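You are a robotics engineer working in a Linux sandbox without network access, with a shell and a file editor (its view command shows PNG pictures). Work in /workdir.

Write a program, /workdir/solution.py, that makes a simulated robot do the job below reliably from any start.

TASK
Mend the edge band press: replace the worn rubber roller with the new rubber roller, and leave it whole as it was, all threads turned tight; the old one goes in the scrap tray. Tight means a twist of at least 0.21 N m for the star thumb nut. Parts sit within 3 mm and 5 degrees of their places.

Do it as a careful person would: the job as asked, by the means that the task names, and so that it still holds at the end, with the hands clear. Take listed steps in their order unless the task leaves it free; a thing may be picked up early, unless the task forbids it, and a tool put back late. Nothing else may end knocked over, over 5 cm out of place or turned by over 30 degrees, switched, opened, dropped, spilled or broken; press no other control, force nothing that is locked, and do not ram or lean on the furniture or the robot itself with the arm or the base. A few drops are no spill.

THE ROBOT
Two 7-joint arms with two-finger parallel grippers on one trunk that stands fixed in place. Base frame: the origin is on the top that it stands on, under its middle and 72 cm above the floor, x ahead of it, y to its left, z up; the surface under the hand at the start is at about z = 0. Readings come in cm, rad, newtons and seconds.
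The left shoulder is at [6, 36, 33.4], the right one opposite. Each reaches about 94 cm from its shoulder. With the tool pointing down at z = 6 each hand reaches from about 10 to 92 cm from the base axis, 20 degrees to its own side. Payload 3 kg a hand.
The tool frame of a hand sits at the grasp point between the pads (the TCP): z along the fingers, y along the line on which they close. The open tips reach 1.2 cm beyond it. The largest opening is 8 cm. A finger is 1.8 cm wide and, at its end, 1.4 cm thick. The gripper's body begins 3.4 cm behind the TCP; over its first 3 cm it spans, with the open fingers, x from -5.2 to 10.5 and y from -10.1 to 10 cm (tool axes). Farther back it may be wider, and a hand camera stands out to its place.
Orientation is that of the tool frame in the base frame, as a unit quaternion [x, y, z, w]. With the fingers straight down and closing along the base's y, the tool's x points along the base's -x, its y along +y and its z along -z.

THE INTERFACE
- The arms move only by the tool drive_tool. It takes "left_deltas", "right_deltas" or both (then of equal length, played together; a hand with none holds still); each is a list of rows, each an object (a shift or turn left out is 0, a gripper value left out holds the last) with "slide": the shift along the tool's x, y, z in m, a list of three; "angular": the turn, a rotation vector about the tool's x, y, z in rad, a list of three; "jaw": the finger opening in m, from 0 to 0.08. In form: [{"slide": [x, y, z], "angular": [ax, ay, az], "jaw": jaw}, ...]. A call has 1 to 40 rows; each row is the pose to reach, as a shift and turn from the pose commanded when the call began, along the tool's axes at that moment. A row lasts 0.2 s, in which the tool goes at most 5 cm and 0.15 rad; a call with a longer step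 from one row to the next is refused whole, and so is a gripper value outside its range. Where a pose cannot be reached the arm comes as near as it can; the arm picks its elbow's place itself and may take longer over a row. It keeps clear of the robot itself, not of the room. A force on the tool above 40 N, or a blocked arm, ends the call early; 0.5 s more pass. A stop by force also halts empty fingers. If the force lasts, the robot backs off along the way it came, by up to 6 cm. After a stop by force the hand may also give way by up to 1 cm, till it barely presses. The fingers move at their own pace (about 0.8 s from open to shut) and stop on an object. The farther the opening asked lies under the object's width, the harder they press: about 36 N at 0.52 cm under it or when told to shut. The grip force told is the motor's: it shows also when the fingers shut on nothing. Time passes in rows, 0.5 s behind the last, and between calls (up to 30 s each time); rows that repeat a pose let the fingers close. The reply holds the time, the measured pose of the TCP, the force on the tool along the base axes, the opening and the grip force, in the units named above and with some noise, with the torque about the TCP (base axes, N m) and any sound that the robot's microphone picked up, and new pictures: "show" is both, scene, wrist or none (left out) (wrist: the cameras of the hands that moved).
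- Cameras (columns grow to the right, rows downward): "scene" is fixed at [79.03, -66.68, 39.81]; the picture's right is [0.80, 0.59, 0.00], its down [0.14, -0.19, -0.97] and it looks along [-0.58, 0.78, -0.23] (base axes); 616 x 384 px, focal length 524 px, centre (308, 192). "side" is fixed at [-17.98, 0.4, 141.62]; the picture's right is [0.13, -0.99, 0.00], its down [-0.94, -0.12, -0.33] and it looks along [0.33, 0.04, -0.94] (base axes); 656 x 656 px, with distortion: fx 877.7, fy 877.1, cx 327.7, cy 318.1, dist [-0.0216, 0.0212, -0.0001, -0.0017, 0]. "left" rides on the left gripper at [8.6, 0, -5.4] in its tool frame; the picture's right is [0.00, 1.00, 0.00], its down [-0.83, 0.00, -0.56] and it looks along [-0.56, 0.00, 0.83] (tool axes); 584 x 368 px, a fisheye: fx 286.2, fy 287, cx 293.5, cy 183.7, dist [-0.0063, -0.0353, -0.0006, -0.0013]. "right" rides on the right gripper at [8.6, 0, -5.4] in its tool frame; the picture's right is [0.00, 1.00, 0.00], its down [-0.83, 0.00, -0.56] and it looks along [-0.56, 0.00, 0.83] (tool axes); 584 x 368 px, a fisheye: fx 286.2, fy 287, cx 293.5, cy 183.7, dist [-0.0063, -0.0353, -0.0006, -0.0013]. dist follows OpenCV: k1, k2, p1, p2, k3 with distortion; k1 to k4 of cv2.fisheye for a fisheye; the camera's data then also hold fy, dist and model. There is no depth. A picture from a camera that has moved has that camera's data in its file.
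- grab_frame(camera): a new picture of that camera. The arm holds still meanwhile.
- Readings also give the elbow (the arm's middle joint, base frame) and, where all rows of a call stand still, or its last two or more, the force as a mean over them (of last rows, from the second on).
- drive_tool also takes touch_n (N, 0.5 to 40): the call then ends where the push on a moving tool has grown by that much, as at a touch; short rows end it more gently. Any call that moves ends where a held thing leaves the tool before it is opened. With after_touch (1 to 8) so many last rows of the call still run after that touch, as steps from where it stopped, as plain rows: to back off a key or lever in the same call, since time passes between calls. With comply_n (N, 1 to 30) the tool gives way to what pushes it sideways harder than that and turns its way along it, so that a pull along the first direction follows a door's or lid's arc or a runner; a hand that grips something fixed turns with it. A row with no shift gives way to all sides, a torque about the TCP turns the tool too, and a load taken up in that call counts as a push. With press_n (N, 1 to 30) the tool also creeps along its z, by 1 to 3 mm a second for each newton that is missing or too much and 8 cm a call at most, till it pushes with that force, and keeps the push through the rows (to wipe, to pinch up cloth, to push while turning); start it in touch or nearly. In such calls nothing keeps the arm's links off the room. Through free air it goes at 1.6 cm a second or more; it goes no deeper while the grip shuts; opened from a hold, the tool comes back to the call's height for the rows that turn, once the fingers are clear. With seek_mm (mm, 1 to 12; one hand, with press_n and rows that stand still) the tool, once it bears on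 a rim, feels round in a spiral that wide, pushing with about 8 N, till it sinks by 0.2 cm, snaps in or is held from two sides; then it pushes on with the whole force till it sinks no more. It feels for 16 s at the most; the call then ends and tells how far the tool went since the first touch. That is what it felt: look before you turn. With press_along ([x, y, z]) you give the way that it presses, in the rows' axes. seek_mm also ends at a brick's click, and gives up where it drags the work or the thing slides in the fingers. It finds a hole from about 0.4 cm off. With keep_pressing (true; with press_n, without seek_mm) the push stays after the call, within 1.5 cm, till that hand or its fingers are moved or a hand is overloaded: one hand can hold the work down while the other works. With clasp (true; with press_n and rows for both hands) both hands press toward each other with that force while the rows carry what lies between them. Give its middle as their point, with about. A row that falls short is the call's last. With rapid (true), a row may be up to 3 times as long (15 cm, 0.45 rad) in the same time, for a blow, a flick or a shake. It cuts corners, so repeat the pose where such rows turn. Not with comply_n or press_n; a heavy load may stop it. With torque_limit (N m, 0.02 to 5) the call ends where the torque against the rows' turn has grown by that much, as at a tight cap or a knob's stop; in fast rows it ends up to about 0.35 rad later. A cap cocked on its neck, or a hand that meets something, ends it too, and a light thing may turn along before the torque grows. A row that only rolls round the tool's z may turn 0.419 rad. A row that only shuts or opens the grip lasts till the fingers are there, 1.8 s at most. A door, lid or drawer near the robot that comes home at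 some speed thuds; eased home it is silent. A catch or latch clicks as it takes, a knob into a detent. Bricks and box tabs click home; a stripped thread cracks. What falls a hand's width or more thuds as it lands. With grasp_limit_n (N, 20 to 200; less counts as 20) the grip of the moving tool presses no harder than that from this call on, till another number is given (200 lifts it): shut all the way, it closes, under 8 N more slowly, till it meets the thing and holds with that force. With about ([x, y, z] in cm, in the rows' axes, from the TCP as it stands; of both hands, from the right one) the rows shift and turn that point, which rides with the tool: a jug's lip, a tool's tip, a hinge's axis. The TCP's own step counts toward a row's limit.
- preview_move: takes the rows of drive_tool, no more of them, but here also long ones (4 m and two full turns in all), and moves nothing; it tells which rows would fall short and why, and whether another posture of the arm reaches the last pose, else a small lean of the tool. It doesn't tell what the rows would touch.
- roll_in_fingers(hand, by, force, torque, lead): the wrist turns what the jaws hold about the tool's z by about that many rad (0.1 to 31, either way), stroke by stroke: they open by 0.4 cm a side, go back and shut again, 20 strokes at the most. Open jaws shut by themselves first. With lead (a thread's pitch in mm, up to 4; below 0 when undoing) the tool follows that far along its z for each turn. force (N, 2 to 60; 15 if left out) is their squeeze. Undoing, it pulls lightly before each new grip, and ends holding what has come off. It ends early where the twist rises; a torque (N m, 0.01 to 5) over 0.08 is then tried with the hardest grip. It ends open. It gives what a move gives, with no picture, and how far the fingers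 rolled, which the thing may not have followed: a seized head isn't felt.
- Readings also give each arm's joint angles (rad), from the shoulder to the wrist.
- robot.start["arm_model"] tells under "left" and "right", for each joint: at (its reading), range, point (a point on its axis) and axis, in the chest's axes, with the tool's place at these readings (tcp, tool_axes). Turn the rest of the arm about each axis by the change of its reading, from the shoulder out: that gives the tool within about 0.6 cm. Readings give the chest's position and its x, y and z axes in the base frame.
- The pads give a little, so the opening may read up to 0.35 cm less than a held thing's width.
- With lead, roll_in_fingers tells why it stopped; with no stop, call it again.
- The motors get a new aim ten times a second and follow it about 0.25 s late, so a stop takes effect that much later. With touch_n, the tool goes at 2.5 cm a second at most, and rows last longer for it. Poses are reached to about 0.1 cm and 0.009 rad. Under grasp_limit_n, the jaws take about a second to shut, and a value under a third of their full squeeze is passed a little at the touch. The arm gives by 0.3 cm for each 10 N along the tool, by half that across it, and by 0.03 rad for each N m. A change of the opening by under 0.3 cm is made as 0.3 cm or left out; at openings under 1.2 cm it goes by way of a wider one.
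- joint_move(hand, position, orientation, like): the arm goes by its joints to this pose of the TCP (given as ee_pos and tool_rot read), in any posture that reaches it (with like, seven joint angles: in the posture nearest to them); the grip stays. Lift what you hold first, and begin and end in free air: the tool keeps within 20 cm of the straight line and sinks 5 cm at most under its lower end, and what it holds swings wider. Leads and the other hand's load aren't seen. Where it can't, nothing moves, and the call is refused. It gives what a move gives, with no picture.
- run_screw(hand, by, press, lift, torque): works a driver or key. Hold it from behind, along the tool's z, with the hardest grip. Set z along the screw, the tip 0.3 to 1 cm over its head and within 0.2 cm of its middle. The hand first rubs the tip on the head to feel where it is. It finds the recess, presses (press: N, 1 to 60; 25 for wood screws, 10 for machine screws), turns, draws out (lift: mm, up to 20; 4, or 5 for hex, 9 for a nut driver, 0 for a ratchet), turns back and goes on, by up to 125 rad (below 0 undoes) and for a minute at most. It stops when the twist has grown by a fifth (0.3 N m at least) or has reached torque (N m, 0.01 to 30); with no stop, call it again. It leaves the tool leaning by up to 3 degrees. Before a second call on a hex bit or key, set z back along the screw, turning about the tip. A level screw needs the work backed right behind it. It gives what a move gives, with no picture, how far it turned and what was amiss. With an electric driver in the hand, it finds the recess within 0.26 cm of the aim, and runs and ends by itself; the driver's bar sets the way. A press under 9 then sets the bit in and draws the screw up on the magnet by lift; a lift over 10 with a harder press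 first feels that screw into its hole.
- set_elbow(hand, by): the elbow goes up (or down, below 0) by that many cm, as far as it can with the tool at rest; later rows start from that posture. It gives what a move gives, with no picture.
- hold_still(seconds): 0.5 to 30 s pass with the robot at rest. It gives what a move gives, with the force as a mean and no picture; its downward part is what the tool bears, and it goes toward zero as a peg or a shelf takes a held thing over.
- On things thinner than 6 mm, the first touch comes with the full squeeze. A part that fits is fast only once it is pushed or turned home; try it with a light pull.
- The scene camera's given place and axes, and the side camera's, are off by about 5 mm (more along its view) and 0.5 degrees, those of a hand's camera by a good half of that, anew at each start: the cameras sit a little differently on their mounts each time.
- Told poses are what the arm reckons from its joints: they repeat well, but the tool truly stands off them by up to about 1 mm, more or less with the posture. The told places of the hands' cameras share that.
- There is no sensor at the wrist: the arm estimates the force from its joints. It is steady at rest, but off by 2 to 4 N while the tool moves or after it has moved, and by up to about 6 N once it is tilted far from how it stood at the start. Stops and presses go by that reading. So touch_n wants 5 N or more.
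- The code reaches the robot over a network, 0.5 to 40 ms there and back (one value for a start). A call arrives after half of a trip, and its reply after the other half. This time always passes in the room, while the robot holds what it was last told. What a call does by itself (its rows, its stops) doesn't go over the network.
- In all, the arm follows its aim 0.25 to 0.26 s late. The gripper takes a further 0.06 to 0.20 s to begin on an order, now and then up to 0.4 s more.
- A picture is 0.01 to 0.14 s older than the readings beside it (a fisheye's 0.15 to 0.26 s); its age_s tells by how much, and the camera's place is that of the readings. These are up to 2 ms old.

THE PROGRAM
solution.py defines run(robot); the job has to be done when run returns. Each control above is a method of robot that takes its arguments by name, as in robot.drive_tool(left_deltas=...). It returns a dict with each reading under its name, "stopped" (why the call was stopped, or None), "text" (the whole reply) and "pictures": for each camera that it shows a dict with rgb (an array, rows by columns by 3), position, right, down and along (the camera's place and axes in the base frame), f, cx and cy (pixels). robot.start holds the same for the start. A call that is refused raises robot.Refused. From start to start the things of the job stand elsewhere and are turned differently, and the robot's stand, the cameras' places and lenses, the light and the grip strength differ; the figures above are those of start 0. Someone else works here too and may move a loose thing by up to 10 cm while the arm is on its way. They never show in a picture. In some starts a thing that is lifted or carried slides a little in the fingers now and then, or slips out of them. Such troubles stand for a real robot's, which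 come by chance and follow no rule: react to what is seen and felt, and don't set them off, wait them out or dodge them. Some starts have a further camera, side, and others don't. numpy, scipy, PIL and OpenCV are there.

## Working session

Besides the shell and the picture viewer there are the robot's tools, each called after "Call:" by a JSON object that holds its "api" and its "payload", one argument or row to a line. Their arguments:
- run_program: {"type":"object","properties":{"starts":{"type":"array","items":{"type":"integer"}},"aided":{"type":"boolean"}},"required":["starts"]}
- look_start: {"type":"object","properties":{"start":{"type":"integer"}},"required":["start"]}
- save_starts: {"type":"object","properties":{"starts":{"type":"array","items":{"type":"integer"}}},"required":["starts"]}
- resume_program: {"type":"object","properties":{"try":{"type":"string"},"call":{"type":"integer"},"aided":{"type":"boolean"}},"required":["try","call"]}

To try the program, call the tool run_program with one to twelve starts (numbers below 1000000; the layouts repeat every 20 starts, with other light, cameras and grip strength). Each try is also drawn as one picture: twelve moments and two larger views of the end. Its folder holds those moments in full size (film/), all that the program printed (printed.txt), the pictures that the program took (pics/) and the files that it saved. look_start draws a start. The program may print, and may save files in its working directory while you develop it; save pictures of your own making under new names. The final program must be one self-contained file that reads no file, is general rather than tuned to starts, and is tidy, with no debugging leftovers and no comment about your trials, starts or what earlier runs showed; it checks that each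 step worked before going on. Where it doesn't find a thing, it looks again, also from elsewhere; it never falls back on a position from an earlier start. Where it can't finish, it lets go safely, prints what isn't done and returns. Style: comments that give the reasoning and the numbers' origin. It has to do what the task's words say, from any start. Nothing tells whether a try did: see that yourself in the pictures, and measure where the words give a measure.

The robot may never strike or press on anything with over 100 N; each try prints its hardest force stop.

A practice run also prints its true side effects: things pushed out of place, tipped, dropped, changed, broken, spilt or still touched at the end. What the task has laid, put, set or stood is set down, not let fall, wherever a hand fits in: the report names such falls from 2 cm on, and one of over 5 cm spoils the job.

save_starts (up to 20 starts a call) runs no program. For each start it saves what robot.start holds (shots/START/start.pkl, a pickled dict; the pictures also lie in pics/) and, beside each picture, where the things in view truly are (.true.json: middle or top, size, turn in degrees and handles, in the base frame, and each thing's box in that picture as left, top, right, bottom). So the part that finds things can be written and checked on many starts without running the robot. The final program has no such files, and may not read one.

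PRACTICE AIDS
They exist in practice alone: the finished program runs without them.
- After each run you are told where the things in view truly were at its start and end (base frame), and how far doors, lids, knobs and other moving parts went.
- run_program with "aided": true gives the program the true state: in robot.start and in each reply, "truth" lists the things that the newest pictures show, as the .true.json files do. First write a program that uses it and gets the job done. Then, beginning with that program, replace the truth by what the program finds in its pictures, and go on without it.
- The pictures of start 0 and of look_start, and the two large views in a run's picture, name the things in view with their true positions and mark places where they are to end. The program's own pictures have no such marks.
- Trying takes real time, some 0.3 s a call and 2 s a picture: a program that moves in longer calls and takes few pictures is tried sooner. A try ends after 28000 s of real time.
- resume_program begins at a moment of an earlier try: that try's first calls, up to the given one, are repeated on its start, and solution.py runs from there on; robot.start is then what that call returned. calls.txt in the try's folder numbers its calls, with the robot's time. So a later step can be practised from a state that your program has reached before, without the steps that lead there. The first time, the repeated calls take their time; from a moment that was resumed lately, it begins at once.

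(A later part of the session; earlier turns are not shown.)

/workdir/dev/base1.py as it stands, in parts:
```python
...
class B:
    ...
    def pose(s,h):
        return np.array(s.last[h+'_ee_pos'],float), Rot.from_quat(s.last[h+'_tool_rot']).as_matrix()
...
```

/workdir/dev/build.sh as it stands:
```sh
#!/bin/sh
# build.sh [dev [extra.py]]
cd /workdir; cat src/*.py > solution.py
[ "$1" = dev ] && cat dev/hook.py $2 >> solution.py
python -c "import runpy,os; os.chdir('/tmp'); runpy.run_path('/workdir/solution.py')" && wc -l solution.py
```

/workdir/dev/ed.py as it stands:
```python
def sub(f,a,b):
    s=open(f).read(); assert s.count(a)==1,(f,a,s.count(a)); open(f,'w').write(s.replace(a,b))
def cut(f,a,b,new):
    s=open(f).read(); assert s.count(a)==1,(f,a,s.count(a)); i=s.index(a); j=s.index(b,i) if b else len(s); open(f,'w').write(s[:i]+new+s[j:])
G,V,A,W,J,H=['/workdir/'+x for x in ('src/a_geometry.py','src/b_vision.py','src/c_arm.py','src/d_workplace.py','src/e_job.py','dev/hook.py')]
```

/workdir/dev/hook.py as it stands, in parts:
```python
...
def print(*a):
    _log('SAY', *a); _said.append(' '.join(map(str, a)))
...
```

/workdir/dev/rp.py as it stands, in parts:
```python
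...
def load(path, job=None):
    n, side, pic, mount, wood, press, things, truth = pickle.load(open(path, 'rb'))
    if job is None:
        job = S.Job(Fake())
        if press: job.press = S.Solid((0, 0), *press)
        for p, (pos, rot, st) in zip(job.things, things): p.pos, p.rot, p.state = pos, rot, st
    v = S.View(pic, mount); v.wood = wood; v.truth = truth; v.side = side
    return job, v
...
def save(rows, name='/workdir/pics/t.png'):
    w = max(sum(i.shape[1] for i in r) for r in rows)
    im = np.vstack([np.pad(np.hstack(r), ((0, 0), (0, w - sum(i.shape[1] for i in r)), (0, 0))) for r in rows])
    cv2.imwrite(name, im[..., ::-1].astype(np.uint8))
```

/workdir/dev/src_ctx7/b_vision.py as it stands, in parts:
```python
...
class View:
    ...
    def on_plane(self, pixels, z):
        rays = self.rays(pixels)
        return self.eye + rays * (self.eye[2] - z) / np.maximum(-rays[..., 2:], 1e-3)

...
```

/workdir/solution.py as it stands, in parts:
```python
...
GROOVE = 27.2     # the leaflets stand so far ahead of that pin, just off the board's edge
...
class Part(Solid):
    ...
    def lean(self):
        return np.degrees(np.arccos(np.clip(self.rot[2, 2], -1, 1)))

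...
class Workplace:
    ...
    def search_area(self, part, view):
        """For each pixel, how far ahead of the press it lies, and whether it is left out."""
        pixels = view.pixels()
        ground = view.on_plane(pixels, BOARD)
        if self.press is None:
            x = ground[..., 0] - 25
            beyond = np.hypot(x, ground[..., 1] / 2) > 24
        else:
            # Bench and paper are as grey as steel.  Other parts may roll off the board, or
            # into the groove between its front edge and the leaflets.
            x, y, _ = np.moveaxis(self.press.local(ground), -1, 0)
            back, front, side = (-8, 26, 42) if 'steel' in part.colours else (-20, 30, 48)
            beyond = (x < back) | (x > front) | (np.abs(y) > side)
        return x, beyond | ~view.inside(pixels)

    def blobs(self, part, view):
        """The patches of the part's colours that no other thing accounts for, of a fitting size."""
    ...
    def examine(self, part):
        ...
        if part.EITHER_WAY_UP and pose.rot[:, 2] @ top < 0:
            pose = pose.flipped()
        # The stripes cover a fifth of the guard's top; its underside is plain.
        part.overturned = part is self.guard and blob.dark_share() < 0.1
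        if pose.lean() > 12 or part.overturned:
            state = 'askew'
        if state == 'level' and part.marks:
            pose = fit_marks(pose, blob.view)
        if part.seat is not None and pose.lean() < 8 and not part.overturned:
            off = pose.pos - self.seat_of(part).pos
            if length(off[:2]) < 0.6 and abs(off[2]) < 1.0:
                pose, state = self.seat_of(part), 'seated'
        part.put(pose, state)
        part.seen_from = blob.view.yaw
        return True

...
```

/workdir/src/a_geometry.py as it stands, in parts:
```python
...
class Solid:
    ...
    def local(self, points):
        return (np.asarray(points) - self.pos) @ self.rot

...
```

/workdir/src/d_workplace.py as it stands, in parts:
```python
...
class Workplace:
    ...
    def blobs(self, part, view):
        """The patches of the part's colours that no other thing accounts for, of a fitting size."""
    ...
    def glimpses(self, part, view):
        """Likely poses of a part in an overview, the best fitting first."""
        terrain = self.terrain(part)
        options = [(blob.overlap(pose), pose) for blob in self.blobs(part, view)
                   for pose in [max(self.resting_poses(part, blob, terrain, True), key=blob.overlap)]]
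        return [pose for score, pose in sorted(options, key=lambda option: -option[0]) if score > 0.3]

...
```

Call:
{"api": "run_program", "payload": {
  "starts": [130,93,62,55],
  "aided": true
}}

```text
start 130: the program ran to its end; ended at 2774 s after 1678 calls; force stops 3, the hardest at 44 N; side effects: none; picture: runs/048_start130/film.png
truly, at the start (base frame, cm): steel roller middle [27.9, 18.0, 6.8], turned -90.0 degrees; steel roller middle [27.9, 8.0, 6.8], turned -90.0 degrees; new rubber roller middle [22.8, -9.0, 3.8], turned -108.0 degrees; brass collar middle [27.9, 13.0, 8.8], turned -90.0 degrees; roller yoke middle [27.9, 13.0, 9.8], turned -90.0 degrees; spacer sleeve middle [27.9, 22.8, 11.1], turned -90.0 degrees; spacer sleeve middle [27.9, 3.2, 11.1], turned -90.0 degrees; finger guard middle [27.9, 13.0, 12.3], turned -90.0 degrees; star thumb nut middle [27.9, 22.8, 13.6], turned -90.0 degrees; star thumb nut middle [27.9, 3.2, 13.6], turned -90.0 degrees; worn rubber roller middle [27.9, 13.0, 6.2], turned -90.0 degrees; scrap top [28.9, -19.0, 2.2], turned -90.0 degrees; hinge leaflet middle [64.4, -9.5, 13.3], turned -90.0 degrees; lid middle [81.0, 11.0, 23.6], turned 70.0 degrees; press leaflet middle [64.4, 35.5, 13.3], turned -90.0 degrees; scrap tray middle [28.9, -19.0, 3.6], turned -90.0 degrees
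truly, at the end (base frame, cm): steel roller middle [27.8, 18.0, 6.8], turned -90.0 degrees; steel roller middle [27.8, 8.0, 6.8], turned -90.0 degrees; new rubber roller middle [27.8, 12.9, 6.2], turned -105.0 degrees; brass collar middle [27.8, 13.0, 8.8], turned -79.0 degrees; roller yoke middle [27.8, 13.0, 9.8], turned -90.0 degrees; spacer sleeve middle [27.8, 22.8, 11.1], turned -90.0 degrees; spacer sleeve middle [27.8, 3.2, 11.1], turned -111.0 degrees; finger guard middle [27.8, 12.9, 12.3], turned -90.0 degrees; star thumb nut middle [27.8, 22.8, 13.6], turned 101.0 degrees; star thumb nut middle [27.8, 3.2, 13.6], turned -109.0 degrees; worn rubber roller middle [29.0, -18.8, 4.2], turned -90.0 degrees; scrap top [28.9, -19.1, 2.2], turned -90.0 degrees
13 messages; last: The press is mended, and the worn roller is in the scrap tray.

start 93: the program ran to its end; ended at 1723 s after 1116 calls; force stops 1, the hardest at 56 N; side effects: none; picture: runs/048_start93/film.png
truly, at the start (base frame, cm): steel roller middle [27.9, 28.0, 6.8], turned -90.0 degrees; steel roller middle [27.9, 18.0, 6.8], turned -90.0 degrees; new rubber roller middle [37.1, 18.8, 3.8], turned -66.0 degrees; brass collar middle [27.9, 23.0, 8.8], turned -90.0 degrees; roller yoke middle [27.9, 23.0, 9.8], turned -90.0 degrees; spacer sleeve middle [27.9, 32.8, 11.1], turned -90.0 degrees; spacer sleeve middle [27.9, 13.2, 11.1], turned -90.0 degrees; finger guard middle [27.9, 23.0, 12.3], turned -90.0 degrees; star thumb nut middle [27.9, 32.8, 13.6], turned -90.0 degrees; star thumb nut middle [27.9, 13.2, 13.6], turned -90.0 degrees; worn rubber roller middle [27.9, 23.0, 6.2], turned -90.0 degrees; scrap top [28.9, -9.0, 2.2], turned -90.0 degrees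; hinge leaflet middle [64.4, 0.5, 13.3], turned -90.0 degrees; lid middle [81.0, 21.0, 23.6], turned 70.0 degrees; press leaflet middle [64.4, 45.5, 13.3], turned -90.0 degrees; press base middle [27.4, 23.0, 7.8], turned -90.0 degrees
truly, at the end (base frame, cm): steel roller middle [27.9, 28.0, 6.8], turned -90.0 degrees; steel roller middle [27.9, 18.0, 6.8], turned -90.0 degrees; new rubber roller middle [27.9, 23.0, 6.2], turned -66.0 degrees; brass collar middle [27.9, 23.0, 8.8], turned 34.0 degrees; roller yoke middle [27.8, 23.1, 9.8], turned -90.0 degrees; spacer sleeve middle [27.9, 32.9, 11.1], turned -90.0 degrees; spacer sleeve middle [27.9, 13.3, 11.1], turned -79.0 degrees; finger guard middle [27.9, 23.1, 12.3], turned -90.0 degrees; star thumb nut middle [27.9, 32.8, 13.6], turned -145.0 degrees; star thumb nut middle [27.9, 13.2, 13.6], turned -18.0 degrees; worn rubber roller middle [29.0, -8.8, 4.2], turned -120.0 degrees; scrap top [28.9, -9.0, 2.2], turned -90.0 degrees; lid middle [81.0, 21.0, 23.6], turned 70.0 degrees
12 messages; last: The press is mended, and the worn roller is in the scrap tray.

start 62: the program ran to its end; ended at 1785 s after 1154 calls; force stops 1, the hardest at 42 N; side effects: none; picture: runs/048_start62/film.png
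truly, at the start (base frame, cm): steel roller middle [27.9, 18.0, 6.8], turned -90.0 degrees; steel roller middle [27.9, 8.0, 6.8], turned -90.0 degrees; new rubber roller middle [19.8, -5.6, 3.8], turned -106.0 degrees; brass collar middle [27.9, 13.0, 8.8], turned -90.0 degrees; roller yoke middle [27.9, 13.0, 9.8], turned -90.0 degrees; spacer sleeve middle [27.9, 22.8, 11.1], turned -90.0 degrees; spacer sleeve middle [27.9, 3.2, 11.1], turned -90.0 degrees; finger guard middle [27.9, 13.0, 12.3], turned -90.0 degrees; star thumb nut middle [27.9, 22.8, 13.6], turned -90.0 degrees; star thumb nut middle [27.9, 3.2, 13.6], turned -90.0 degrees; worn rubber roller middle [27.9, 13.0, 6.2], turned -90.0 degrees; scrap top [28.9, -19.0, 2.2], turned -90.0 degrees; hinge leaflet middle [64.4, -9.5, 13.3], turned -90.0 degrees; lid middle [81.0, 11.0, 23.6], turned 70.0 degrees; press leaflet middle [64.4, 35.5, 13.3], turned -90.0 degrees; white spirit bottle middle [81.0, 11.0, 12.2], turned 70.0 degrees
truly, at the end (base frame, cm): steel roller middle [27.9, 18.0, 6.8], turned -90.0 degrees; steel roller middle [27.9, 8.0, 6.8], turned -90.0 degrees; new rubber roller middle [27.9, 12.9, 6.2], turned -104.0 degrees; brass collar middle [27.9, 12.9, 8.8], turned 110.0 degrees; roller yoke middle [27.9, 12.9, 9.8], turned -90.0 degrees; spacer sleeve middle [27.9, 22.7, 11.1], turned -68.0 degrees; spacer sleeve middle [27.9, 3.2, 11.1], turned 30.0 degrees; finger guard middle [27.9, 13.0, 12.3], turned -90.0 degrees; star thumb nut middle [27.9, 22.8, 13.6], turned 36.0 degrees; star thumb nut middle [27.9, 3.2, 13.6], turned -8.0 degrees; worn rubber roller middle [29.1, -19.3, 4.2], turned -90.0 degrees; scrap top [29.0, -19.1, 2.2], turned -90.0 degrees
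12 messages; last: The press is mended, and the worn roller is in the scrap tray.

start 55: the program ran to its end; ended at 1909 s after 1209 calls; force stops 2, the hardest at 57 N; side effects: none; picture: runs/048_start55/film.png
truly, at the start (base frame, cm): steel roller middle [27.9, 18.0, 6.8], turned -90.0 degrees; steel roller middle [27.9, 8.0, 6.8], turned -90.0 degrees; new rubber roller middle [36.3, -3.7, 3.8], turned -101.0 degrees; brass collar middle [27.9, 13.0, 8.8], turned -90.0 degrees; roller yoke middle [27.9, 13.0, 9.8], turned -90.0 degrees; spacer sleeve middle [27.9, 22.8, 11.1], turned -90.0 degrees; spacer sleeve middle [27.9, 3.2, 11.1], turned -90.0 degrees; finger guard middle [27.9, 13.0, 12.3], turned -90.0 degrees; star thumb nut middle [27.9, 22.8, 13.6], turned -90.0 degrees; star thumb nut middle [27.9, 3.2, 13.6], turned -90.0 degrees; worn rubber roller middle [27.9, 13.0, 6.2], turned -90.0 degrees; scrap top [28.9, -19.0, 2.2], turned -90.0 degrees; hinge leaflet middle [64.4, -9.5, 13.3], turned -90.0 degrees; press leaflet middle [64.4, 35.5, 13.3], turned -90.0 degrees; lid middle [81.0, 11.0, 23.6], turned 70.0 degrees; scrap tray middle [28.9, -19.0, 3.6], turned -90.0 degrees
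truly, at the end (base frame, cm): steel roller middle [27.9, 18.0, 6.8], turned -90.0 degrees; steel roller middle [27.9, 8.0, 6.8], turned -90.0 degrees; new rubber roller middle [27.9, 13.0, 6.2], turned -101.0 degrees; brass collar middle [27.9, 13.0, 8.8], turned -70.0 degrees; roller yoke middle [27.8, 13.1, 9.8], turned -90.0 degrees; spacer sleeve middle [27.8, 22.8, 11.1], turned -115.0 degrees; spacer sleeve middle [27.8, 3.2, 11.1], turned -9.0 degrees; finger guard middle [27.8, 13.1, 12.3], turned -90.0 degrees; star thumb nut middle [27.9, 22.8, 13.6], turned -10.0 degrees; star thumb nut middle [27.8, 3.2, 13.6], turned -131.0 degrees; worn rubber roller middle [28.9, -18.9, 4.2], turned -80.0 degrees; scrap top [28.9, -19.1, 2.2], turned -90.0 degrees
12 messages; last: The press is mended, and the worn roller is in the scrap tray.
```

```bash
cd /workdir && for d in runs/048_*; do echo == $d; grep -n "passed its limit\|limit at" $d/log.txt | cut -d: -f1 | while read n; do head -$n $d/log.txt | grep "^STEP\|PHANTOM\|^SAY\|^GRIP" | tail -2 | tr '\n' '|' | cut -c1-170; echo; sed -n "$((n-1)),$((n+1))p" $d/log.txt | cut -c1-230; done; grep "^GRIP" $d/log.txt | awk '{print $NF}' | sort -n | sed -n '1p;$p' | tr '\n' ' '; echo; done; grep -h "^SAY" runs/048_*/log.txt | sort | uniq -c
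```

```text
== runs/048_start130
PHANTOM finger guard|GRIP finger guard 6.71 0.0|

212 t392 drive r 7 T [27.86, 12.93, 15.99] yaw 90.40 z(0.004 0.004) F [2.4, -2.2, 0.4] gap 6.71 0.1 q [0.407, -0.194] el [18, -25, 62]  
214 t394 drive r 20  [34.3, 13.15, 13.62] yaw 91.30 z(-0.033 -0.002) F [4.2, -2.9, 4.0] gap 6.86 0.0 q [0.382, -0.295] el [22, -24, 59] the force on the tool passed its limit at 44 N (the readings 
SAY Trying again, as the right hand was stopped on its way.
PHANTOM brass collar|GRIP brass collar 4.29 0.1|

537 t813 drive r 4 T [37.98, -11.01, 3.5] yaw 60.41 z(0.002 0.004) F [1.2, -2.3, -0.2] gap 4.29 0.1 q [0.712, -0.449] el [20, -25, 61]  
538 t814 drive r 6 T [37.99, -10.98, 3.14] yaw 60.41 z(0.002 0.004) F [-0.4, -1.8, -0.3] gap 4.29 0.1 q [0.71, -0.449] el [20, -24, 61] the force on the tool passed its limit at 40 N (the readings 
539 pic right
GRIP finger guard 5.1 35.5|SAY Trying again, as there is no room to grip the spacer sleeve.|

1303 t2054 drive r 3 T [47.86, 10.56, 3.15] yaw 90.32 z(0.001 0.001) F [-1.4, -1.1, 4.9] gap 6.71 0.2 q [0.853, -0.75] el [24, -16, 52]  
1304 t2055 drive r 2  [47.86, 10.57, 3.16] yaw 90.32 z(-0.001 0.001) F [-1.0, -0.7, 3.6] gap 5.57 0.1 q [0.852, -0.752] el [24, -16, 52] the force on the tool passed its limit at 40 N (the readings 
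1305 t2057 drive r 2  [47.86, 10.57, 3.16] yaw 90.32 z(-0.001 0.001) F [-1.0, -0.6, 3.2] gap 5.13 35.8 q [0.852, -0.752] el [24, -16, 52]  
0.0 35.9 
== runs/048_start55
PHANTOM finger guard|GRIP finger guard 6.75 0.0|

130 t271 drive r 7 T [27.82, 13.02, 16.06] yaw 90.16 z(0.004 0.001) F [0.3, -0.8, -1.1] gap 6.75 0.0 q [0.749, -0.307] el [15, -24, 62]  
132 t274 drive r 20  [35.38, 13.25, 12.9] yaw 91.14 z(-0.037 0.002) F [2.3, -0.8, -0.6] gap 6.75 0.0 q [0.665, -0.447] el [20, -22, 59] the force on the tool passed its limit at 57 N (the readings 
SAY Trying again, as the right hand was stopped on its way.
GRIP finger guard 6.75 0.0|SAY Trying again, as the right hand was stopped on its way.|

SAY Trying again, as the right hand was stopped on its way.
TEXT time: 273.9 | left_ee_pos: [56.03, 36.0, 53.95] | left_tool_rot: [0.0, 1.0, 0.0, 0.0] | left_force: [0.3, -0.2, -0.6] | left_wrist_torque: [-0.05, -0.09, -0.04] | left_finger_gap: 8.0 | left_finger_force: 0.0 | left_joint ang
133 t276 drive r 6 T [35.29, 13.24, 15.7] yaw 91.14 z(-0.031 0.005) F [1.3, -1.4, -1.0] gap 7.06 0.2 q [0.651, -0.461] el [18, -23, 60]  
GRIP finger guard 6.75 0.0|SAY Trying again, as the right hand was stopped on its way.|

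INHAND release finger guard [  0.05  19.94 -10.19] tilt 0
140 t285 drive r 2  [47.76, 13.17, 2.98] yaw 90.32 z(-0.003 0.003) F [-0.1, -0.9, -1.1] gap 6.58 0.0 q [0.628, -0.529] el [27, -18, 51] the force on the tool passed its limit at 40 N (the readings 
141 t286 drive r 2  [47.76, 13.17, 2.98] yaw 90.32 z(-0.003 0.003) F [-0.3, -0.9, -1.1] gap 6.58 0.0 q [0.628, -0.529] el [27, -18, 51]  
0.0 36.3 
== runs/048_start62
PHANTOM finger guard|GRIP finger guard 6.73 0.0|

126 t260 drive r 7 T [27.99, 12.96, 16.04] yaw 90.32 z(0.003 0.003) F [-0.9, 0.4, 0.3] gap 6.73 0.1 q [0.993, -0.384] el [13, -23, 62]  
128 t262 drive r 20  [34.89, 13.19, 13.21] yaw 91.14 z(-0.051 0.002) F [-1.7, -1.2, 0.5] gap 6.73 0.1 q [0.88, -0.553] el [17, -20, 60] the force on the tool passed its limit at 42 N (the readings 
SAY Trying again, as the right hand was stopped on its way.
GRIP finger guard 6.73 0.0|SAY Trying again, as the right hand was stopped on its way.|

SAY Trying again, as the right hand was stopped on its way.
TEXT time: 262.3 | left_ee_pos: [56.0, 35.98, 53.95] | left_tool_rot: [0.0, 1.0, 0.0, 0.0] | left_force: [-0.4, 0.8, 1.9] | left_wrist_torque: [-0.07, -0.04, 0.09] | left_finger_gap: 8.01 | left_finger_force: 0.0 | left_joint angl
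129 t264 drive r 6 T [34.85, 13.22, 15.96] yaw 91.14 z(-0.037 0.005) F [0.3, -0.1, 0.1] gap 7.04 0.0 q [0.88, -0.543] el [16, -22, 61]  
0.0 40.5 
== runs/048_start93
PHANTOM finger guard|GRIP finger guard 6.73 0.1|

126 t269 drive r 7 T [27.91, 22.98, 16.05] yaw 89.92 z(0.001 0.001) F [0.5, -1.5, -1.1] gap 6.73 0.0 q [1.005, -0.262] el [16, -17, 58]  
128 t271 drive r 20  [34.55, 23.33, 13.44] yaw 91.71 z(-0.047 0.001) F [1.4, -0.6, 1.7] gap 6.85 0.5 q [0.906, -0.419] el [19, -16, 55] the force on the tool passed its limit at 56 N (the readings 
SAY Trying again, as the right hand was stopped on its way.
GRIP finger guard 6.73 0.1|SAY Trying again, as the right hand was stopped on its way.|

SAY Trying again, as the right hand was stopped on its way.
TEXT time: 270.9 | left_ee_pos: [56.0, 36.02, 53.99] | left_tool_rot: [-0.001, 1.0, 0.0, -0.001] | left_force: [1.8, 0.6, 0.5] | left_wrist_torque: [-0.33, 0.24, 0.01] | left_finger_gap: 7.99 | left_finger_force: 0.0 | left_joint 
129 t273 drive r 7 T [34.49, 23.32, 16.15] yaw 91.62 z(-0.037 0.002) F [0.0, -1.1, -0.3] gap 7.07 0.0 q [0.904, -0.412] el [19, -16, 56]  
0.0 35.4 
      4 SAY The press is mended, and the worn roller is in the scrap tray.
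      2 SAY Trying again, as something is in the way of the fingers at the star nut.
      4 SAY Trying again, as the brass collar is not in its place.
      4 SAY Trying again, as the brass collar is still on the press.
      4 SAY Trying again, as the finger guard is not in its place.
      4 SAY Trying again, as the new roller is not in its place.
      4 SAY Trying again, as the right hand was stopped on its way.
      6 SAY Trying again, as the spacer sleeve is not in its place.
      6 SAY Trying again, as the spacer sleeve is still on the press.
      1 SAY Trying again, as the star nut slipped out of the fingers.
      4 SAY Trying again, as the yoke is not in its place.
      4 SAY Trying again, as the yoke is still on the press.
      2 SAY Trying again, as there is no room to grip the spacer sleeve.
```

```bash
cd /workdir && grep -E "^STEP|^SAY|^EXAM|^PHANTOM|^DRAGGED|^ONSEAT" runs/048_start130/log.txt | cut -c1-165 | sed 's/array(//; s/TRUE., //' | sed -n '1,200p' | awk '/STEP/{s=$0} {print}' | grep -n "" | sed -n '8,40p;62,125p'
```

```text
8:EXAM star nut True askew [46.09 18.09  2.85] lean 180 yaw -8.52 ('[46.1, 18.1, 2.9], 180, 22.0, 'err', [-0.01, -0.01, -0.05]))
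9:SAY Trying again, as something is in the way of the fingers at the star nut.
10:EXAM star nut True askew [46.02 18.13  2.85] lean 180 yaw -10.68 ('[46.1, 18.1, 2.9], 180, 22.0, 'err', [-0.08,  0.03, -0.05]))
11:EXAM star nut True askew [46.05 18.11  2.85] lean 180 yaw -18.95 ('[46.1, 18.1, 2.9], 180, 22.0, 'err', [-0.05,  0.01, -0.05]))
12:SAY Trying again, as something is in the way of the fingers at the star nut.
13:EXAM star nut True askew [46.11 18.08  2.85] lean 180 yaw 9.23 ('[46.1, 18.1, 2.9], 180, 22.0, 'err', [ 0.01, -0.02, -0.05]))
14:STEP 200 t377 take_off finger guard
15:PHANTOM finger guard
16:SAY Trying again, as the right hand was stopped on its way.
17:EXAM finger guard False askew [47.88 13.1   2.05] lean 0 yaw -0.00 ('[27.9, 13.1, 12.3], 0, -90.0, 'err', [ 19.98,   0.  , -10.25]))
18:EXAM finger guard True seated [27.86 12.96 12.25] lean 0 yaw 0.23 ('[27.9, 13.1, 12.3], 0, -90.0, 'err', [-0.04, -0.14, -0.05]))
19:STEP 267 t457 take_off spacer sleeve
20:PHANTOM spacer sleeve
21:EXAM spacer sleeve False askew [ 30.84 -13.83   2.7 ] lean 0 yaw -74.22 ('[27.9, 3.2, 11.1], 0, -90.0, 'err', [  2.94, -17.03,  -8.4 ]))
22:EXAM spacer sleeve True askew [56.45 13.2   2.8 ] lean 90 yaw 0.23 ('[27.8, 22.8, 11.1], 0, -90.0, 'err', [28.65, -9.6 , -8.3 ]))
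23:STEP 322 t519 take_off spacer sleeve
24:EXAM spacer sleeve True askew [55.8  13.22  0.97] lean 39 yaw -43.59 ('[27.8, 22.8, 11.1], 0, -90.0, 'err', [ 28.  ,  -9.58, -10.13]))
25:PHANTOM spacer sleeve
26:EXAM spacer sleeve False askew [55.8  13.22  0.97] lean 39 yaw -43.59 ('[27.8, 22.8, 11.1], 0, -90.0, 'err', [ 28.  ,  -9.58, -10.13]))
27:EXAM spacer sleeve True askew [27.75 22.9  10.76] lean 70 yaw 168.17 ('[27.8, 22.8, 11.1], 0, -90.0, 'err', [-0.05,  0.1 , -0.34]))
28:EXAM spacer sleeve False level [ 36.06 -10.06   2.7 ] lean 0 yaw -0.00 ('[27.9, 3.2, 11.1], 0, -90.0, 'err', [  8.16, -13.26,  -8.4 ]))
29:EXAM spacer sleeve True level [27.85  3.07 11.1 ] lean 0 yaw -10.31 ('[27.9, 3.2, 11.1], 0, -90.0, 'err', [-0.05, -0.13, -0.  ]))
30:STEP 398 t627 take_off yoke
31:PHANTOM yoke
32:EXAM yoke False level [40.88 13.04  2.2 ] lean 0 yaw 0.16 ('[27.8, 13.0, 9.8], 0, -90.0, 'err', [13.08,  0.04, -7.6 ]))
33:EXAM yoke False askew [28.13 12.55  8.6 ] lean 0 yaw 0.55 ('[27.8, 13.0, 9.8], 0, -90.0, 'err', [ 0.33, -0.45, -1.2 ]))
34:EXAM yoke False askew [27.42 12.82  9.8 ] lean 0 yaw -0.03 ('[27.8, 13.0, 9.8], 0, -90.0, 'err', [-0.38, -0.18, -0.  ]))
35:EXAM yoke True seated [27.86 12.96  9.8 ] lean 0 yaw 0.23 ('[27.8, 13.0, 9.8], 0, -90.0, 'err', [ 0.06, -0.04, -0.  ]))
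36:SAY Trying again, as the yoke is still on the press.
37:EXAM spacer sleeve True askew [40.59 23.08  3.1 ] lean 16 yaw 53.15 ('[40.7, 22.9, 3.5], 0, -89.0, 'err', [-0.11,  0.18, -0.4 ]))
38:EXAM spacer sleeve True level [40.81  3.23  3.5 ] lean 0 yaw 2.49 ('[40.8, 3.3, 3.5], 0, -90.0, 'err', [ 0.01, -0.07, -0.  ]))
39:STEP 522 t785 take_off brass collar
40:PHANTOM brass collar
62:EXAM brass collar True level [ 37.87 -11.02   2.4 ] lean 0 yaw -0.35 ('[37.9, -11.0, 2.4], 0, -110.0, 'err', [-0.03, -0.02, -0.  ]))
63:ONSEAT brass collar False
64:SAY Trying again, as the brass collar is not in its place.
65:EXAM brass collar True level [ 37.85 -11.02   2.4 ] lean 0 yaw 1.86 ('[37.9, -11.0, 2.4], 0, -110.0, 'err', [-0.05, -0.02, -0.  ]))
66:ONSEAT brass collar True
67:STEP 842 t1230 put_on yoke
68:EXAM yoke True level [40.68 13.07  2.2 ] lean 0 yaw 0.45 ('[40.7, 13.1, 2.2], 0, -90.0, 'err', [-0.02, -0.03, -0.  ]))
69:PHANTOM yoke
70:EXAM yoke True level [40.71 13.09  2.2 ] lean 0 yaw 0.44 ('[40.7, 13.1, 2.2], 0, -90.0, 'err', [ 0.01, -0.01, -0.  ]))
71:ONSEAT yoke False
72:SAY Trying again, as the yoke is not in its place.
73:EXAM yoke True level [40.7  13.08  2.2 ] lean 0 yaw 0.51 ('[40.7, 13.1, 2.2], 0, -90.0, 'err', [ 0.  , -0.02, -0.  ]))
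74:ONSEAT yoke True
75:STEP 935 t1380 put_on spacer sleeve
76:EXAM spacer sleeve False askew [40.59 23.08  3.1 ] lean 16 yaw 53.15 ('[27.9, 22.8, 11.1], 0, -91.0, 'err', [12.69,  0.28, -8.  ]))
77:EXAM spacer sleeve True level [27.86 22.68 11.1 ] lean 0 yaw -5.13 ('[27.9, 22.8, 11.1], 0, -91.0, 'err', [-0.04, -0.12, -0.  ]))
78:EXAM spacer sleeve False askew [ 28.54 -13.31   2.7 ] lean 0 yaw -107.34 ('[27.8, 3.2, 11.1], 0, -87.0, 'err', [  0.74, -16.51,  -8.4 ]))
79:EXAM spacer sleeve True askew [27.81  3.06 10.79] lean 78 yaw -72.34 ('[27.8, 3.2, 11.1], 0, -87.0, 'err', [ 0.01, -0.14, -0.31]))
80:EXAM spacer sleeve True level [27.86  3.2  11.1 ] lean 0 yaw -0.90 ('[27.8, 3.2, 11.1], 0, -87.0, 'err', [ 0.06,  0.  , -0.  ]))
81:PHANTOM spacer sleeve
82:ONSEAT spacer sleeve True
83:STEP 1021 t1498 put_on spacer sleeve
84:EXAM spacer sleeve True askew [28.04 23.44  8.24] lean 82 yaw 136.62 ('[27.9, 22.8, 11.1], 0, -91.0, 'err', [ 0.14,  0.64, -2.86]))
85:DRAGGED spacer sleeve [28.  23.4  8.2] False
86:EXAM finger guard True level [47.77 13.15  2.05] lean 0 yaw 0.30 ('[47.8, 13.2, 2.1], 0, -90.0, 'err', [-0.03, -0.05, -0.05]))
87:EXAM spacer sleeve True askew [27.65 22.73  9.32] lean 26 yaw 178.69 ('[27.9, 22.8, 11.1], 0, -91.0, 'err', [-0.25, -0.07, -1.78]))
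88:DRAGGED spacer sleeve [27.6 22.7  9.3] False
89:EXAM finger guard True level [47.71 13.12  2.05] lean 0 yaw 0.97 ('[47.8, 13.1, 2.1], 0, -89.0, 'err', [-0.09,  0.02, -0.05]))
90:EXAM spacer sleeve True askew [27.51 23.17  8.83] lean 45 yaw 139.38 ('[27.9, 22.8, 11.1], 0, -91.0, 'err', [-0.39,  0.37, -2.27]))
91:DRAGGED spacer sleeve [27.5 23.2  8.8] False
92:EXAM finger guard True level [47.76 13.11  2.05] lean 0 yaw 0.40 ('[47.8, 13.1, 2.1], 0, -90.0, 'err', [-0.04,  0.01, -0.05]))
93:EXAM spacer sleeve True askew [27.48 23.1   9.79] lean 30 yaw -33.62 ('[27.9, 22.8, 11.1], 0, -91.0, 'err', [-0.42,  0.3 , -1.31]))
94:DRAGGED spacer sleeve [27.5 23.1  9.8] False
95:EXAM finger guard True level [47.8  13.09  2.05] lean 0 yaw 0.26 ('[47.8, 13.1, 2.1], 0, -90.0, 'err', [ 0.  , -0.01, -0.05]))
96:EXAM spacer sleeve True askew [27.25 23.12 10.11] lean 18 yaw -77.62 ('[27.9, 22.8, 11.1], 0, -91.0, 'err', [-0.65,  0.32, -0.99]))
97:SAY Trying again, as there is no room to grip the spacer sleeve.
98:EXAM spacer sleeve True askew [28.36 23.14  8.47] lean 20 yaw -67.65 ('[27.9, 22.8, 11.1], 0, -91.0, 'err', [ 0.46,  0.34, -2.63]))
99:DRAGGED spacer sleeve [28.4 23.1  8.5] False
100:EXAM finger guard True level [47.78 13.11  2.05] lean 0 yaw 0.65 ('[47.8, 13.2, 2.1], 0, -90.0, 'err', [-0.02, -0.09, -0.05]))
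101:EXAM spacer sleeve True askew [27.92 22.9   9.63] lean 57 yaw 14.39 ('[27.9, 22.8, 11.1], 0, -91.0, 'err', [ 0.02,  0.1 , -1.47]))
102:DRAGGED spacer sleeve [27.9 22.9  9.6] False
103:EXAM finger guard True level [47.8  13.1   2.05] lean 0 yaw 0.67 ('[47.9, 13.1, 2.1], 0, -90.0, 'err', [-0.1 , -0.  , -0.05]))
104:EXAM spacer sleeve True askew [27.93 23.01  9.37] lean 46 yaw -54.23 ('[27.9, 22.8, 11.1], 0, -91.0, 'err', [ 0.03,  0.21, -1.73]))
105:DRAGGED spacer sleeve [27.9 23.   9.4] False
106:EXAM finger guard True level [47.78 13.12  2.05] lean 0 yaw 0.72 ('[47.8, 13.2, 2.1], 0, -89.0, 'err', [-0.02, -0.08, -0.05]))
107:EXAM spacer sleeve True askew [27.71 23.07  9.32] lean 46 yaw -109.83 ('[27.9, 22.8, 11.1], 0, -91.0, 'err', [-0.19,  0.27, -1.78]))
108:DRAGGED spacer sleeve [27.7 23.1  9.3] False
109:EXAM finger guard True level [47.75 13.19  2.05] lean 0 yaw 0.18 ('[47.8, 13.2, 2.1], 0, -90.0, 'err', [-0.05, -0.01, -0.05]))
110:EXAM spacer sleeve True askew [27.81 22.77  9.19] lean 24 yaw -18.94 ('[27.9, 22.8, 11.1], 0, -91.0, 'err', [-0.09, -0.03, -1.91]))
111:SAY Trying again, as there is no room to grip the spacer sleeve.
112:EXAM spacer sleeve True askew [27.73 23.19  9.25] lean 20 yaw 2.09 ('[27.9, 22.8, 11.1], 0, -91.0, 'err', [-0.17,  0.39, -1.85]))
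113:DRAGGED spacer sleeve [27.7 23.2  9.3] False
114:EXAM finger guard True level [47.86 13.04  2.05] lean 0 yaw 0.32 ('[47.9, 13.1, 2.1], 0, -90.0, 'err', [-0.04, -0.06, -0.05]))
115:EXAM spacer sleeve True askew [27.85 22.91  9.34] lean 47 yaw -174.16 ('[27.9, 22.8, 11.1], 0, -91.0, 'err', [-0.05,  0.11, -1.76]))
116:DRAGGED spacer sleeve [27.9 22.9  9.3] False
117:EXAM finger guard True level [47.84 13.26  2.05] lean 0 yaw 0.05 ('[47.9, 13.3, 2.1], 0, -90.0, 'err', [-0.06, -0.04, -0.05]))
118:EXAM spacer sleeve True askew [28.01 22.92  9.51] lean 49 yaw -1.12 ('[27.9, 22.8, 11.1], 0, -91.0, 'err', [ 0.11,  0.12, -1.59]))
119:DRAGGED spacer sleeve [28.  22.9  9.5] False
120:EXAM finger guard True level [47.78 13.09  2.05] lean 0 yaw 0.84 ('[47.8, 13.1, 2.1], 0, -89.0, 'err', [-0.02, -0.01, -0.05]))
121:EXAM spacer sleeve False askew [28.01 22.92  9.51] lean 49 yaw -1.12 ('[27.9, 22.8, 11.1], 0, -91.0, 'err', [ 0.11,  0.12, -1.59]))
122:EXAM spacer sleeve True seated [27.88  3.17 11.1 ] lean 0 yaw 0.27 ('[27.8, 3.2, 11.1], 0, -87.0, 'err', [ 0.08, -0.03, -0.  ]))
123:PHANTOM spacer sleeve
124:EXAM spacer sleeve False level [ 37.96 -10.99   2.7 ] lean 0 yaw -0.00 ('[27.8, 3.2, 11.1], 0, -87.0, 'err', [ 10.16, -14.19,  -8.4 ]))
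125:EXAM spacer sleeve True seated [27.88  3.17 11.1 ] lean 0 yaw 0.27 ('[27.8, 3.2, 11.1], 0, -87.0, 'err', [ 0.08, -0.03, -0.  ]))
```

```bash
cd /workdir && awk '/^STEP 267/{f=1} /^STEP 398/{f=0} f' runs/048_start130/log.txt | grep -E "pic |^EXAM|^BEST|^STEP|^SAY" | cut -c1-90 | head -30; ls runs/048_start130/v0[23]*.pkl | sed 's/.*\///' | tr '\n' ' '
```

```text
STEP 267 t457 take_off spacer sleeve
272 pic right
285 pic right
292 pic right
296 pic right
300 pic right
EXAM spacer sleeve False askew [ 30.84 -13.83   2.7 ] lean 0 yaw -74.22 ('TRUE', [27.9, 3.
305 pic right
310 pic right
314 pic right
318 pic right
322 pic right
BEST 0.74 askew
EXAM spacer sleeve True askew [56.45 13.2   2.8 ] lean 90 yaw 0.23 ('TRUE', [27.8, 22.8, 1
STEP 322 t519 take_off spacer sleeve
326 pic right
330 pic right
334 pic right
BEST 0.7 askew
EXAM spacer sleeve True askew [55.8  13.22  0.97] lean 39 yaw -43.59 ('TRUE', [27.8, 22.8,
346 pic right
353 pic right
357 pic right
361 pic right
BEST 0.56 askew
EXAM spacer sleeve False askew [55.8  13.22  0.97] lean 39 yaw -43.59 ('TRUE', [27.8, 22.8
366 pic right
370 pic right
374 pic right
BEST 0.93 askew
v0200.pkl v0205.pkl v0230.pkl v0234.pkl v0239.pkl v0243.pkl v0247.pkl v0267.pkl v0272.pkl v0292.pkl v0296.pkl v0300.pkl v0305.pkl v0310.pkl v0314.pkl v0318.pkl v0322.pkl v0326.pkl v0330.pkl v0334.pkl v0353.pkl v0357.pkl v0361.pkl v0366.pkl v0370.pkl v0374.pkl v0378.pkl v0383.pkl v0390.pkl v0394.pkl v0398.pkl 
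```

```bash
cd /workdir && python - <<'EOF'
import sys; sys.path.insert(0,'dev')
from rp import *
rows=[];r=[]
for n in (305,310,314,318,322,330):
    job,v=load('runs/048_start130/v%04d.pkl'%n)
    p=job.spacers[0]
    im=v.rgb.copy()
    for b in job.blobs(p,v):
        for q in b.points.astype(int): im[q[1],q[0]]=(0,255,0)
        print(n,np.round(b.middle),len(b.points), np.round(job.press.local(v.on_plane(b.middle,2.8)),1))
    if n in (305,310,314): print([np.round(g.pos,1) for g in job.glimpses(p,v)])
    r.append(im.astype(np.uint8))
    if len(r)==3: rows.append(r); r=[]
save(rows,'/tmp/t.png')
EOF
sed -n '/^class Blob/,$p' src/b_vision.py | head -90
```

```text
305 [188. 120.] 186 [  0.5 -26.    2.8]
[]
310 [136. 167.] 339 [  0.5 -26.    2.8]
[]
314 [154.  54.] 219 [  1.  -25.9   2.8]
314 [308. 216.] 62 [27.2 -0.8  2.8]
[array([55.1, 12.2,  2.7])]
318 [302. 160.] 1591 [27.8 -0.2  2.8]
322 [263. 140.] 1301 [28.6  0.2  2.8]
322 [557. 164.] 234 [ 15.3 -21.2   2.8]
322 [566. 229.] 256 [  2.1 -25.9   2.8]
330 [287. 139.] 1878 [27.7 -0.3  2.8]
class Blob:
    """A patch of a part's colours in a view.  Pixels in blind tell nothing about the part."""

    def __init__(self, view, patch, blind):
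        self.view, self.blind = view, blind
        # The hull closes bores, stripes and the notches of the star.
        hull = cv2.convexHull(cv2.findNonZero(patch.astype(np.uint8)))
        self.mask = cv2.fillConvexPoly(np.zeros(blind.shape, np.uint8), hull, 1)
        self.points = np.argwhere(self.mask)[:, ::-1]
        self.middle = self.points.mean(0)

    def rim_distance(self):
        """Each pixel's distance from the rim of the patch, below 0 within it."""
        outside, within = (cv2.distanceTransform(m, cv2.DIST_L2, cv2.DIST_MASK_PRECISE)
                           for m in (1 - self.mask, self.mask))
        return np.where(self.mask, 0.5 - within, outside - 0.5)

    def dark_share(self):
        """The share of the patch that is about half as bright as most of it, or darker."""
        light = self.view.tint[(self.mask > 0) & ~self.blind, 2]
        return (light < np.median(light) - 0.6).mean()

    def overlap(self, part):
        """Intersection over union of the patch and the part's silhouette, with the part's credit."""
        drawn, seen = self.view.cover([part.shown().outline(self.view.eye)]), self.mask > 0
        either = ((drawn | seen) & ~self.blind).sum()
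        share = (drawn & seen & ~self.blind).sum() / max(either, 0.3 * drawn.sum(), 1)
        return share + part.credit(self.view)


def nudged(part, change):
    """The part shifted and turned by (x, y, turn about z[, z, turn about x, about y])."""
    x, y, yaw, z, roll, pitch = np.r_[change, np.zeros(6 - len(change))]
    return part.at(part.pos + (x, y, z), spin([roll, pitch, yaw]) @ part.rot)


def fit_outline(part, blobs, freedoms):
    """Move the part till its silhouette lies on the rims of the blobs."""
    distances = [blob.rim_distance() for blob in blobs]
    for _ in range(4):
        rings = []
        for blob in blobs:
            ring = part.shown().outline(blob.view.eye)
            near_blind = cv2.dilate(blob.blind.astype(np.uint8), np.ones((5, 5)))
            rings.append(part.local(ring[sample(near_blind, blob.view.project(ring))[:, 0] == 0]))

        def misses(change):
            moved = nudged(part, change[1:])
            rims = [sample(distance, blob.view.project(moved.world(ring)))[:, 0] - change[0]
                    for blob, ring, distance in zip(blobs, rings, distances)]
            # change[0] swells the silhouette, as blur does; what is not seen stays as it is.
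            return np.concatenate([*rims, 2 * change[:1], 0.5 * change[1:]])

        part = nudged(part, solve(misses, 1 + freedoms)[1:])
    return part


def solve(misses, unknowns):
    """Least squares from zero on, in which misses of over a pixel or so count less."""
    return least_squares(misses, np.zeros(unknowns), loss='soft_l1', f_scale=0.7, x_scale='jac',
                         max_nfev=25).x


def mark_edges(part, view, reach):
    """The edges of the part's dark marks: points in its own frame, their pixels and normals."""
    found = []
    for mark in part.marks:
        ring = along_ring(mark, 0.3)
        pixels, normals, inner, outer = view.edges(part.world(ring), reach)
        good = view.inside(pixels) & (inner.sum(1) < 0.75 * outer.sum(1))
        found.append((ring[good], pixels[good], normals[good]))
    return [np.vstack(items) for items in zip(*found)]


def edge_misses(part, view, edges):
    points, pixels, normals = edges
    return ((view.project(part.world(points)) - pixels) * normals).sum(1)


def fit_marks(part, view, freedoms=3):
    """Refine the place of a level part by its marks, to a fraction of a pixel."""
    cores = np.vstack([0.9 * along_ring(mark, 0.3) + 0.1 * mark.mean(0) for mark in part.marks])
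    steps = np.arange(-1.0, 1.01, 0.1)
    shifts = np.array([(x, y, 0) for x in steps for y in steps])
    part = part.at(part.pos + shifts[view.light(part.world(cores) + shifts[:, None]).mean(1).argmin()])
    scale = view.picture['f'] / length(part.pos - view.eye)  # pixels to the cm
    for reach in (0.35, 0.25, 0.15, 0.15):
        edges = mark_edges(part, view, max(3, reach * scale))
        part = nudged(part, solve(
            lambda change: np.r_[edge_misses(nudged(part, change), view, edges), change], freedoms))
```

View /tmp/t.png

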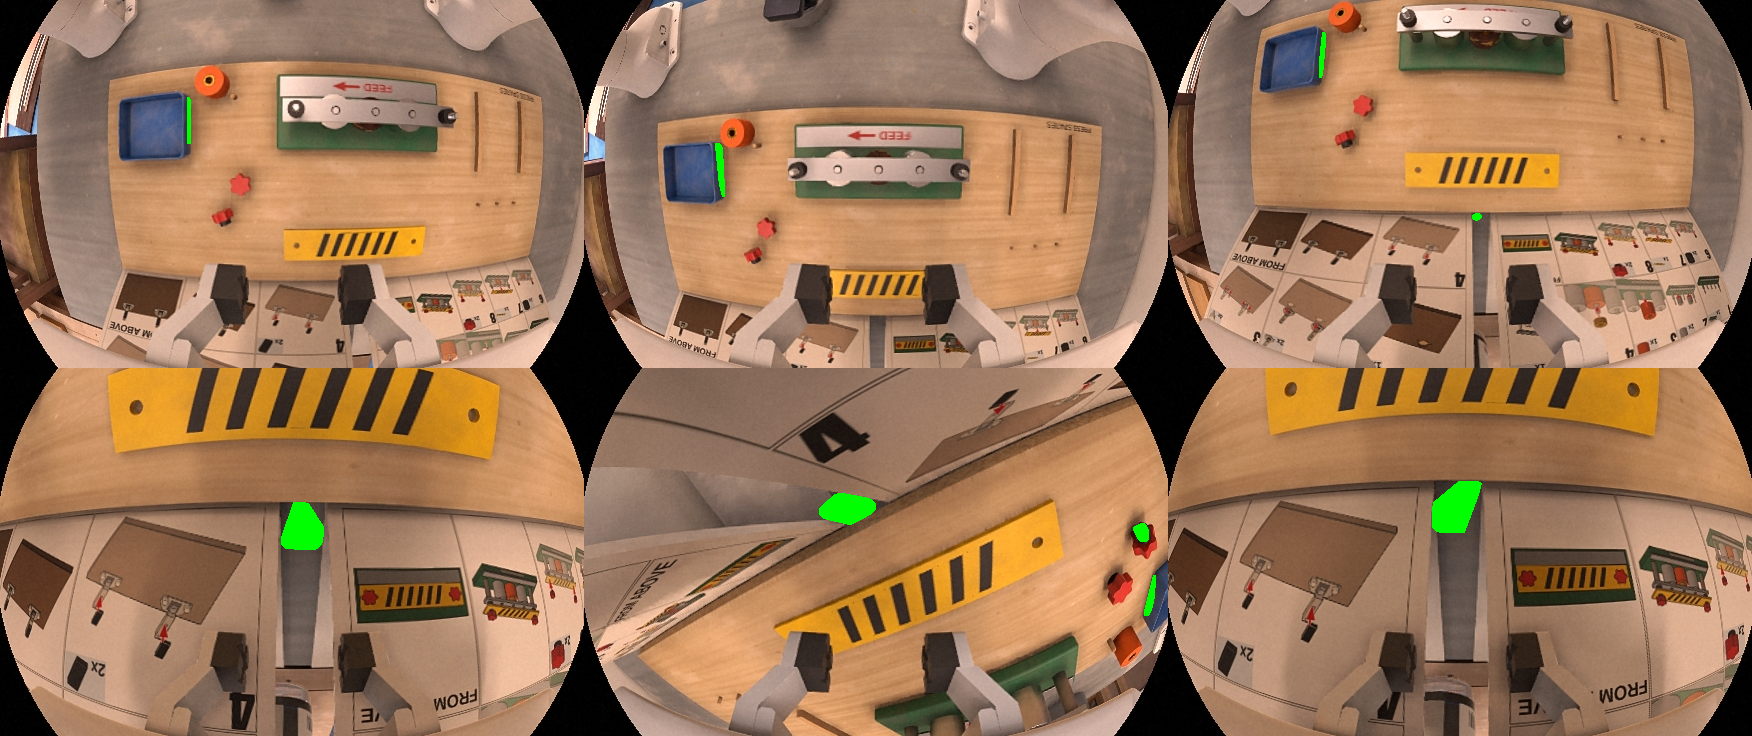

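```bash
cd /workdir && python - <<'EOF'
import sys; sys.path.insert(0,'dev')
from ed import *
sub(W,'''            beyond = (x < back) | (x > front) | (np.abs(y) > side)
''','''            beyond = (x < back) | (x > front) | (np.abs(y) > side)
            # In the gap of 3 between the two leaflets, their shadow makes the bench look black.
            beyond |= (x > GROOVE - 0.3) & (np.abs(y) < 2) & ('black' in part.colours)
''')
sub(W,'''        if part.seat is not None and pose.lean() < 8 and not part.overturned:
''','''        # A cylinder with its peg through its middle stands straight, whatever its outline suggests.
        straight = pose.lean() < 8 or part.round and part not in self.nuts
        if part.seat is not None and straight and not part.overturned:
''')
EOF
python - <<'EOF'
import sys; sys.path.insert(0,'/workdir/dev')
from rp import *
for n in (314,318,322,330,334,353,357,361):
    job,v=load('/workdir/runs/048_start130/v%04d.pkl'%n)
    p=job.spacers[n>322]
    print(n,[(len(b.points), np.round(job.press.local(v.on_plane(b.middle,2.8))[:2],1).tolist()) for b in job.blobs(p,v)])
# the real spacer in the groove must still be seen
import os
for f in sorted(glob.glob('/workdir/runs/044_start206/v*.pkl'))[:12]:
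    job,v=load(f)
    for p in job.spacers:
        if p.state!='seated' and job.press.local(p.pos)[0]>24 or p.state=='unknown':
            print(f[-9:],p.state,[(len(b.points), np.round(job.press.local(v.on_plane(b.middle,2.8))[:2],1).tolist()) for b in job.blobs(p,v)])
EOF
cd /workdir && dev/build.sh && awk 'length>110' src/*.py; diff dev/final_045.py solution.py
```

```text
314 [(219, [1.0, -25.9])]
318 []
322 [(234, [15.3, -21.2]), (256, [2.1, -25.9])]
330 []
334 []
353 [(186, [2.0, -26.1]), (189, [-0.6, 14.4])]
357 []
361 []
v0020.pkl askew [(1182, [27.0, 9.4])]
v0024.pkl askew [(1189, [27.1, 9.3])]
v0028.pkl askew [(1178, [27.1, 9.3])]
v0032.pkl askew [(1456, [27.1, 9.5])]
v0050.pkl askew [(48, [-8.6, -13.7])]
v0060.pkl askew [(1304, [27.0, 9.4])]
v0064.pkl askew [(1346, [27.2, 9.4])]
v0068.pkl askew [(1368, [27.2, 9.4])]
v0072.pkl askew [(1285, [27.0, 9.4])]
2029 solution.py
866a867
>         """A fingertip that scrapes the board may stop the fingers; the hand then gives way."""
868c869,870
<         self.drive([{'jaw': self.opening / 100}] * 2)
---
>         if all(self.drive([{'jaw': self.opening / 100}] * 2) for _ in range(3)):
>             raise Mishap(f'the {self.side} fingers are blocked')
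1180a1183,1184
>             # In the gap of 3 between the two leaflets, their shadow makes the bench look black.
>             beyond |= (x > GROOVE - 0.3) & (np.abs(y) < 2) & ('black' in part.colours)
1292c1296,1298
<         if part.seat is not None and pose.lean() < 8 and not part.overturned:
---
>         # A cylinder with its peg through its middle stands straight, whatever its outline suggests.
>         straight = pose.lean() < 8 or part.round and part not in self.nuts
>         if part.seat is not None and straight and not part.overturned:
1403a1410,1418
>     def seen_on_seat(self, part):
>         """Look whether the part that was put on last is there; if not, find out where it is."""
>         # Most of the yoke lies over steel; only its middle hides something coloured.
>         patch = Solid((1.6, 3, 0.8), part.pos, part.rot, part.colours) if part is self.yoke else part
>         # A part fills 0.6 or more of its outline with its colours, what lies behind it 0.2 at most.
>         if self.view_of_press().shows(patch) < 0.4:
>             self.locate(part)
>         return part.state == 'seated'
> 
1489c1504
<         """Close on a part; 0.8 under its width the fingers press with their full force."""
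---
>         """Close on a part; 0.8 under its width the fingers press with their full 36 N or so."""
1492c1507
<         if not arm.grips() or arm.read('finger_gap') > width + 0.5:
---
>         if not arm.grips() or arm.read('finger_gap') > width + 0.5 or arm.read('finger_force') < 10:
1887a1903,1905
>         self.take_stock()
>         if part.state == 'seated':
>             raise Mishap(f'the {part.name} is still on the press')
1920a1939,1940
>         if not self.seen_on_seat(part):
>             raise Mishap(f'the {part.name} is not in its place')
```

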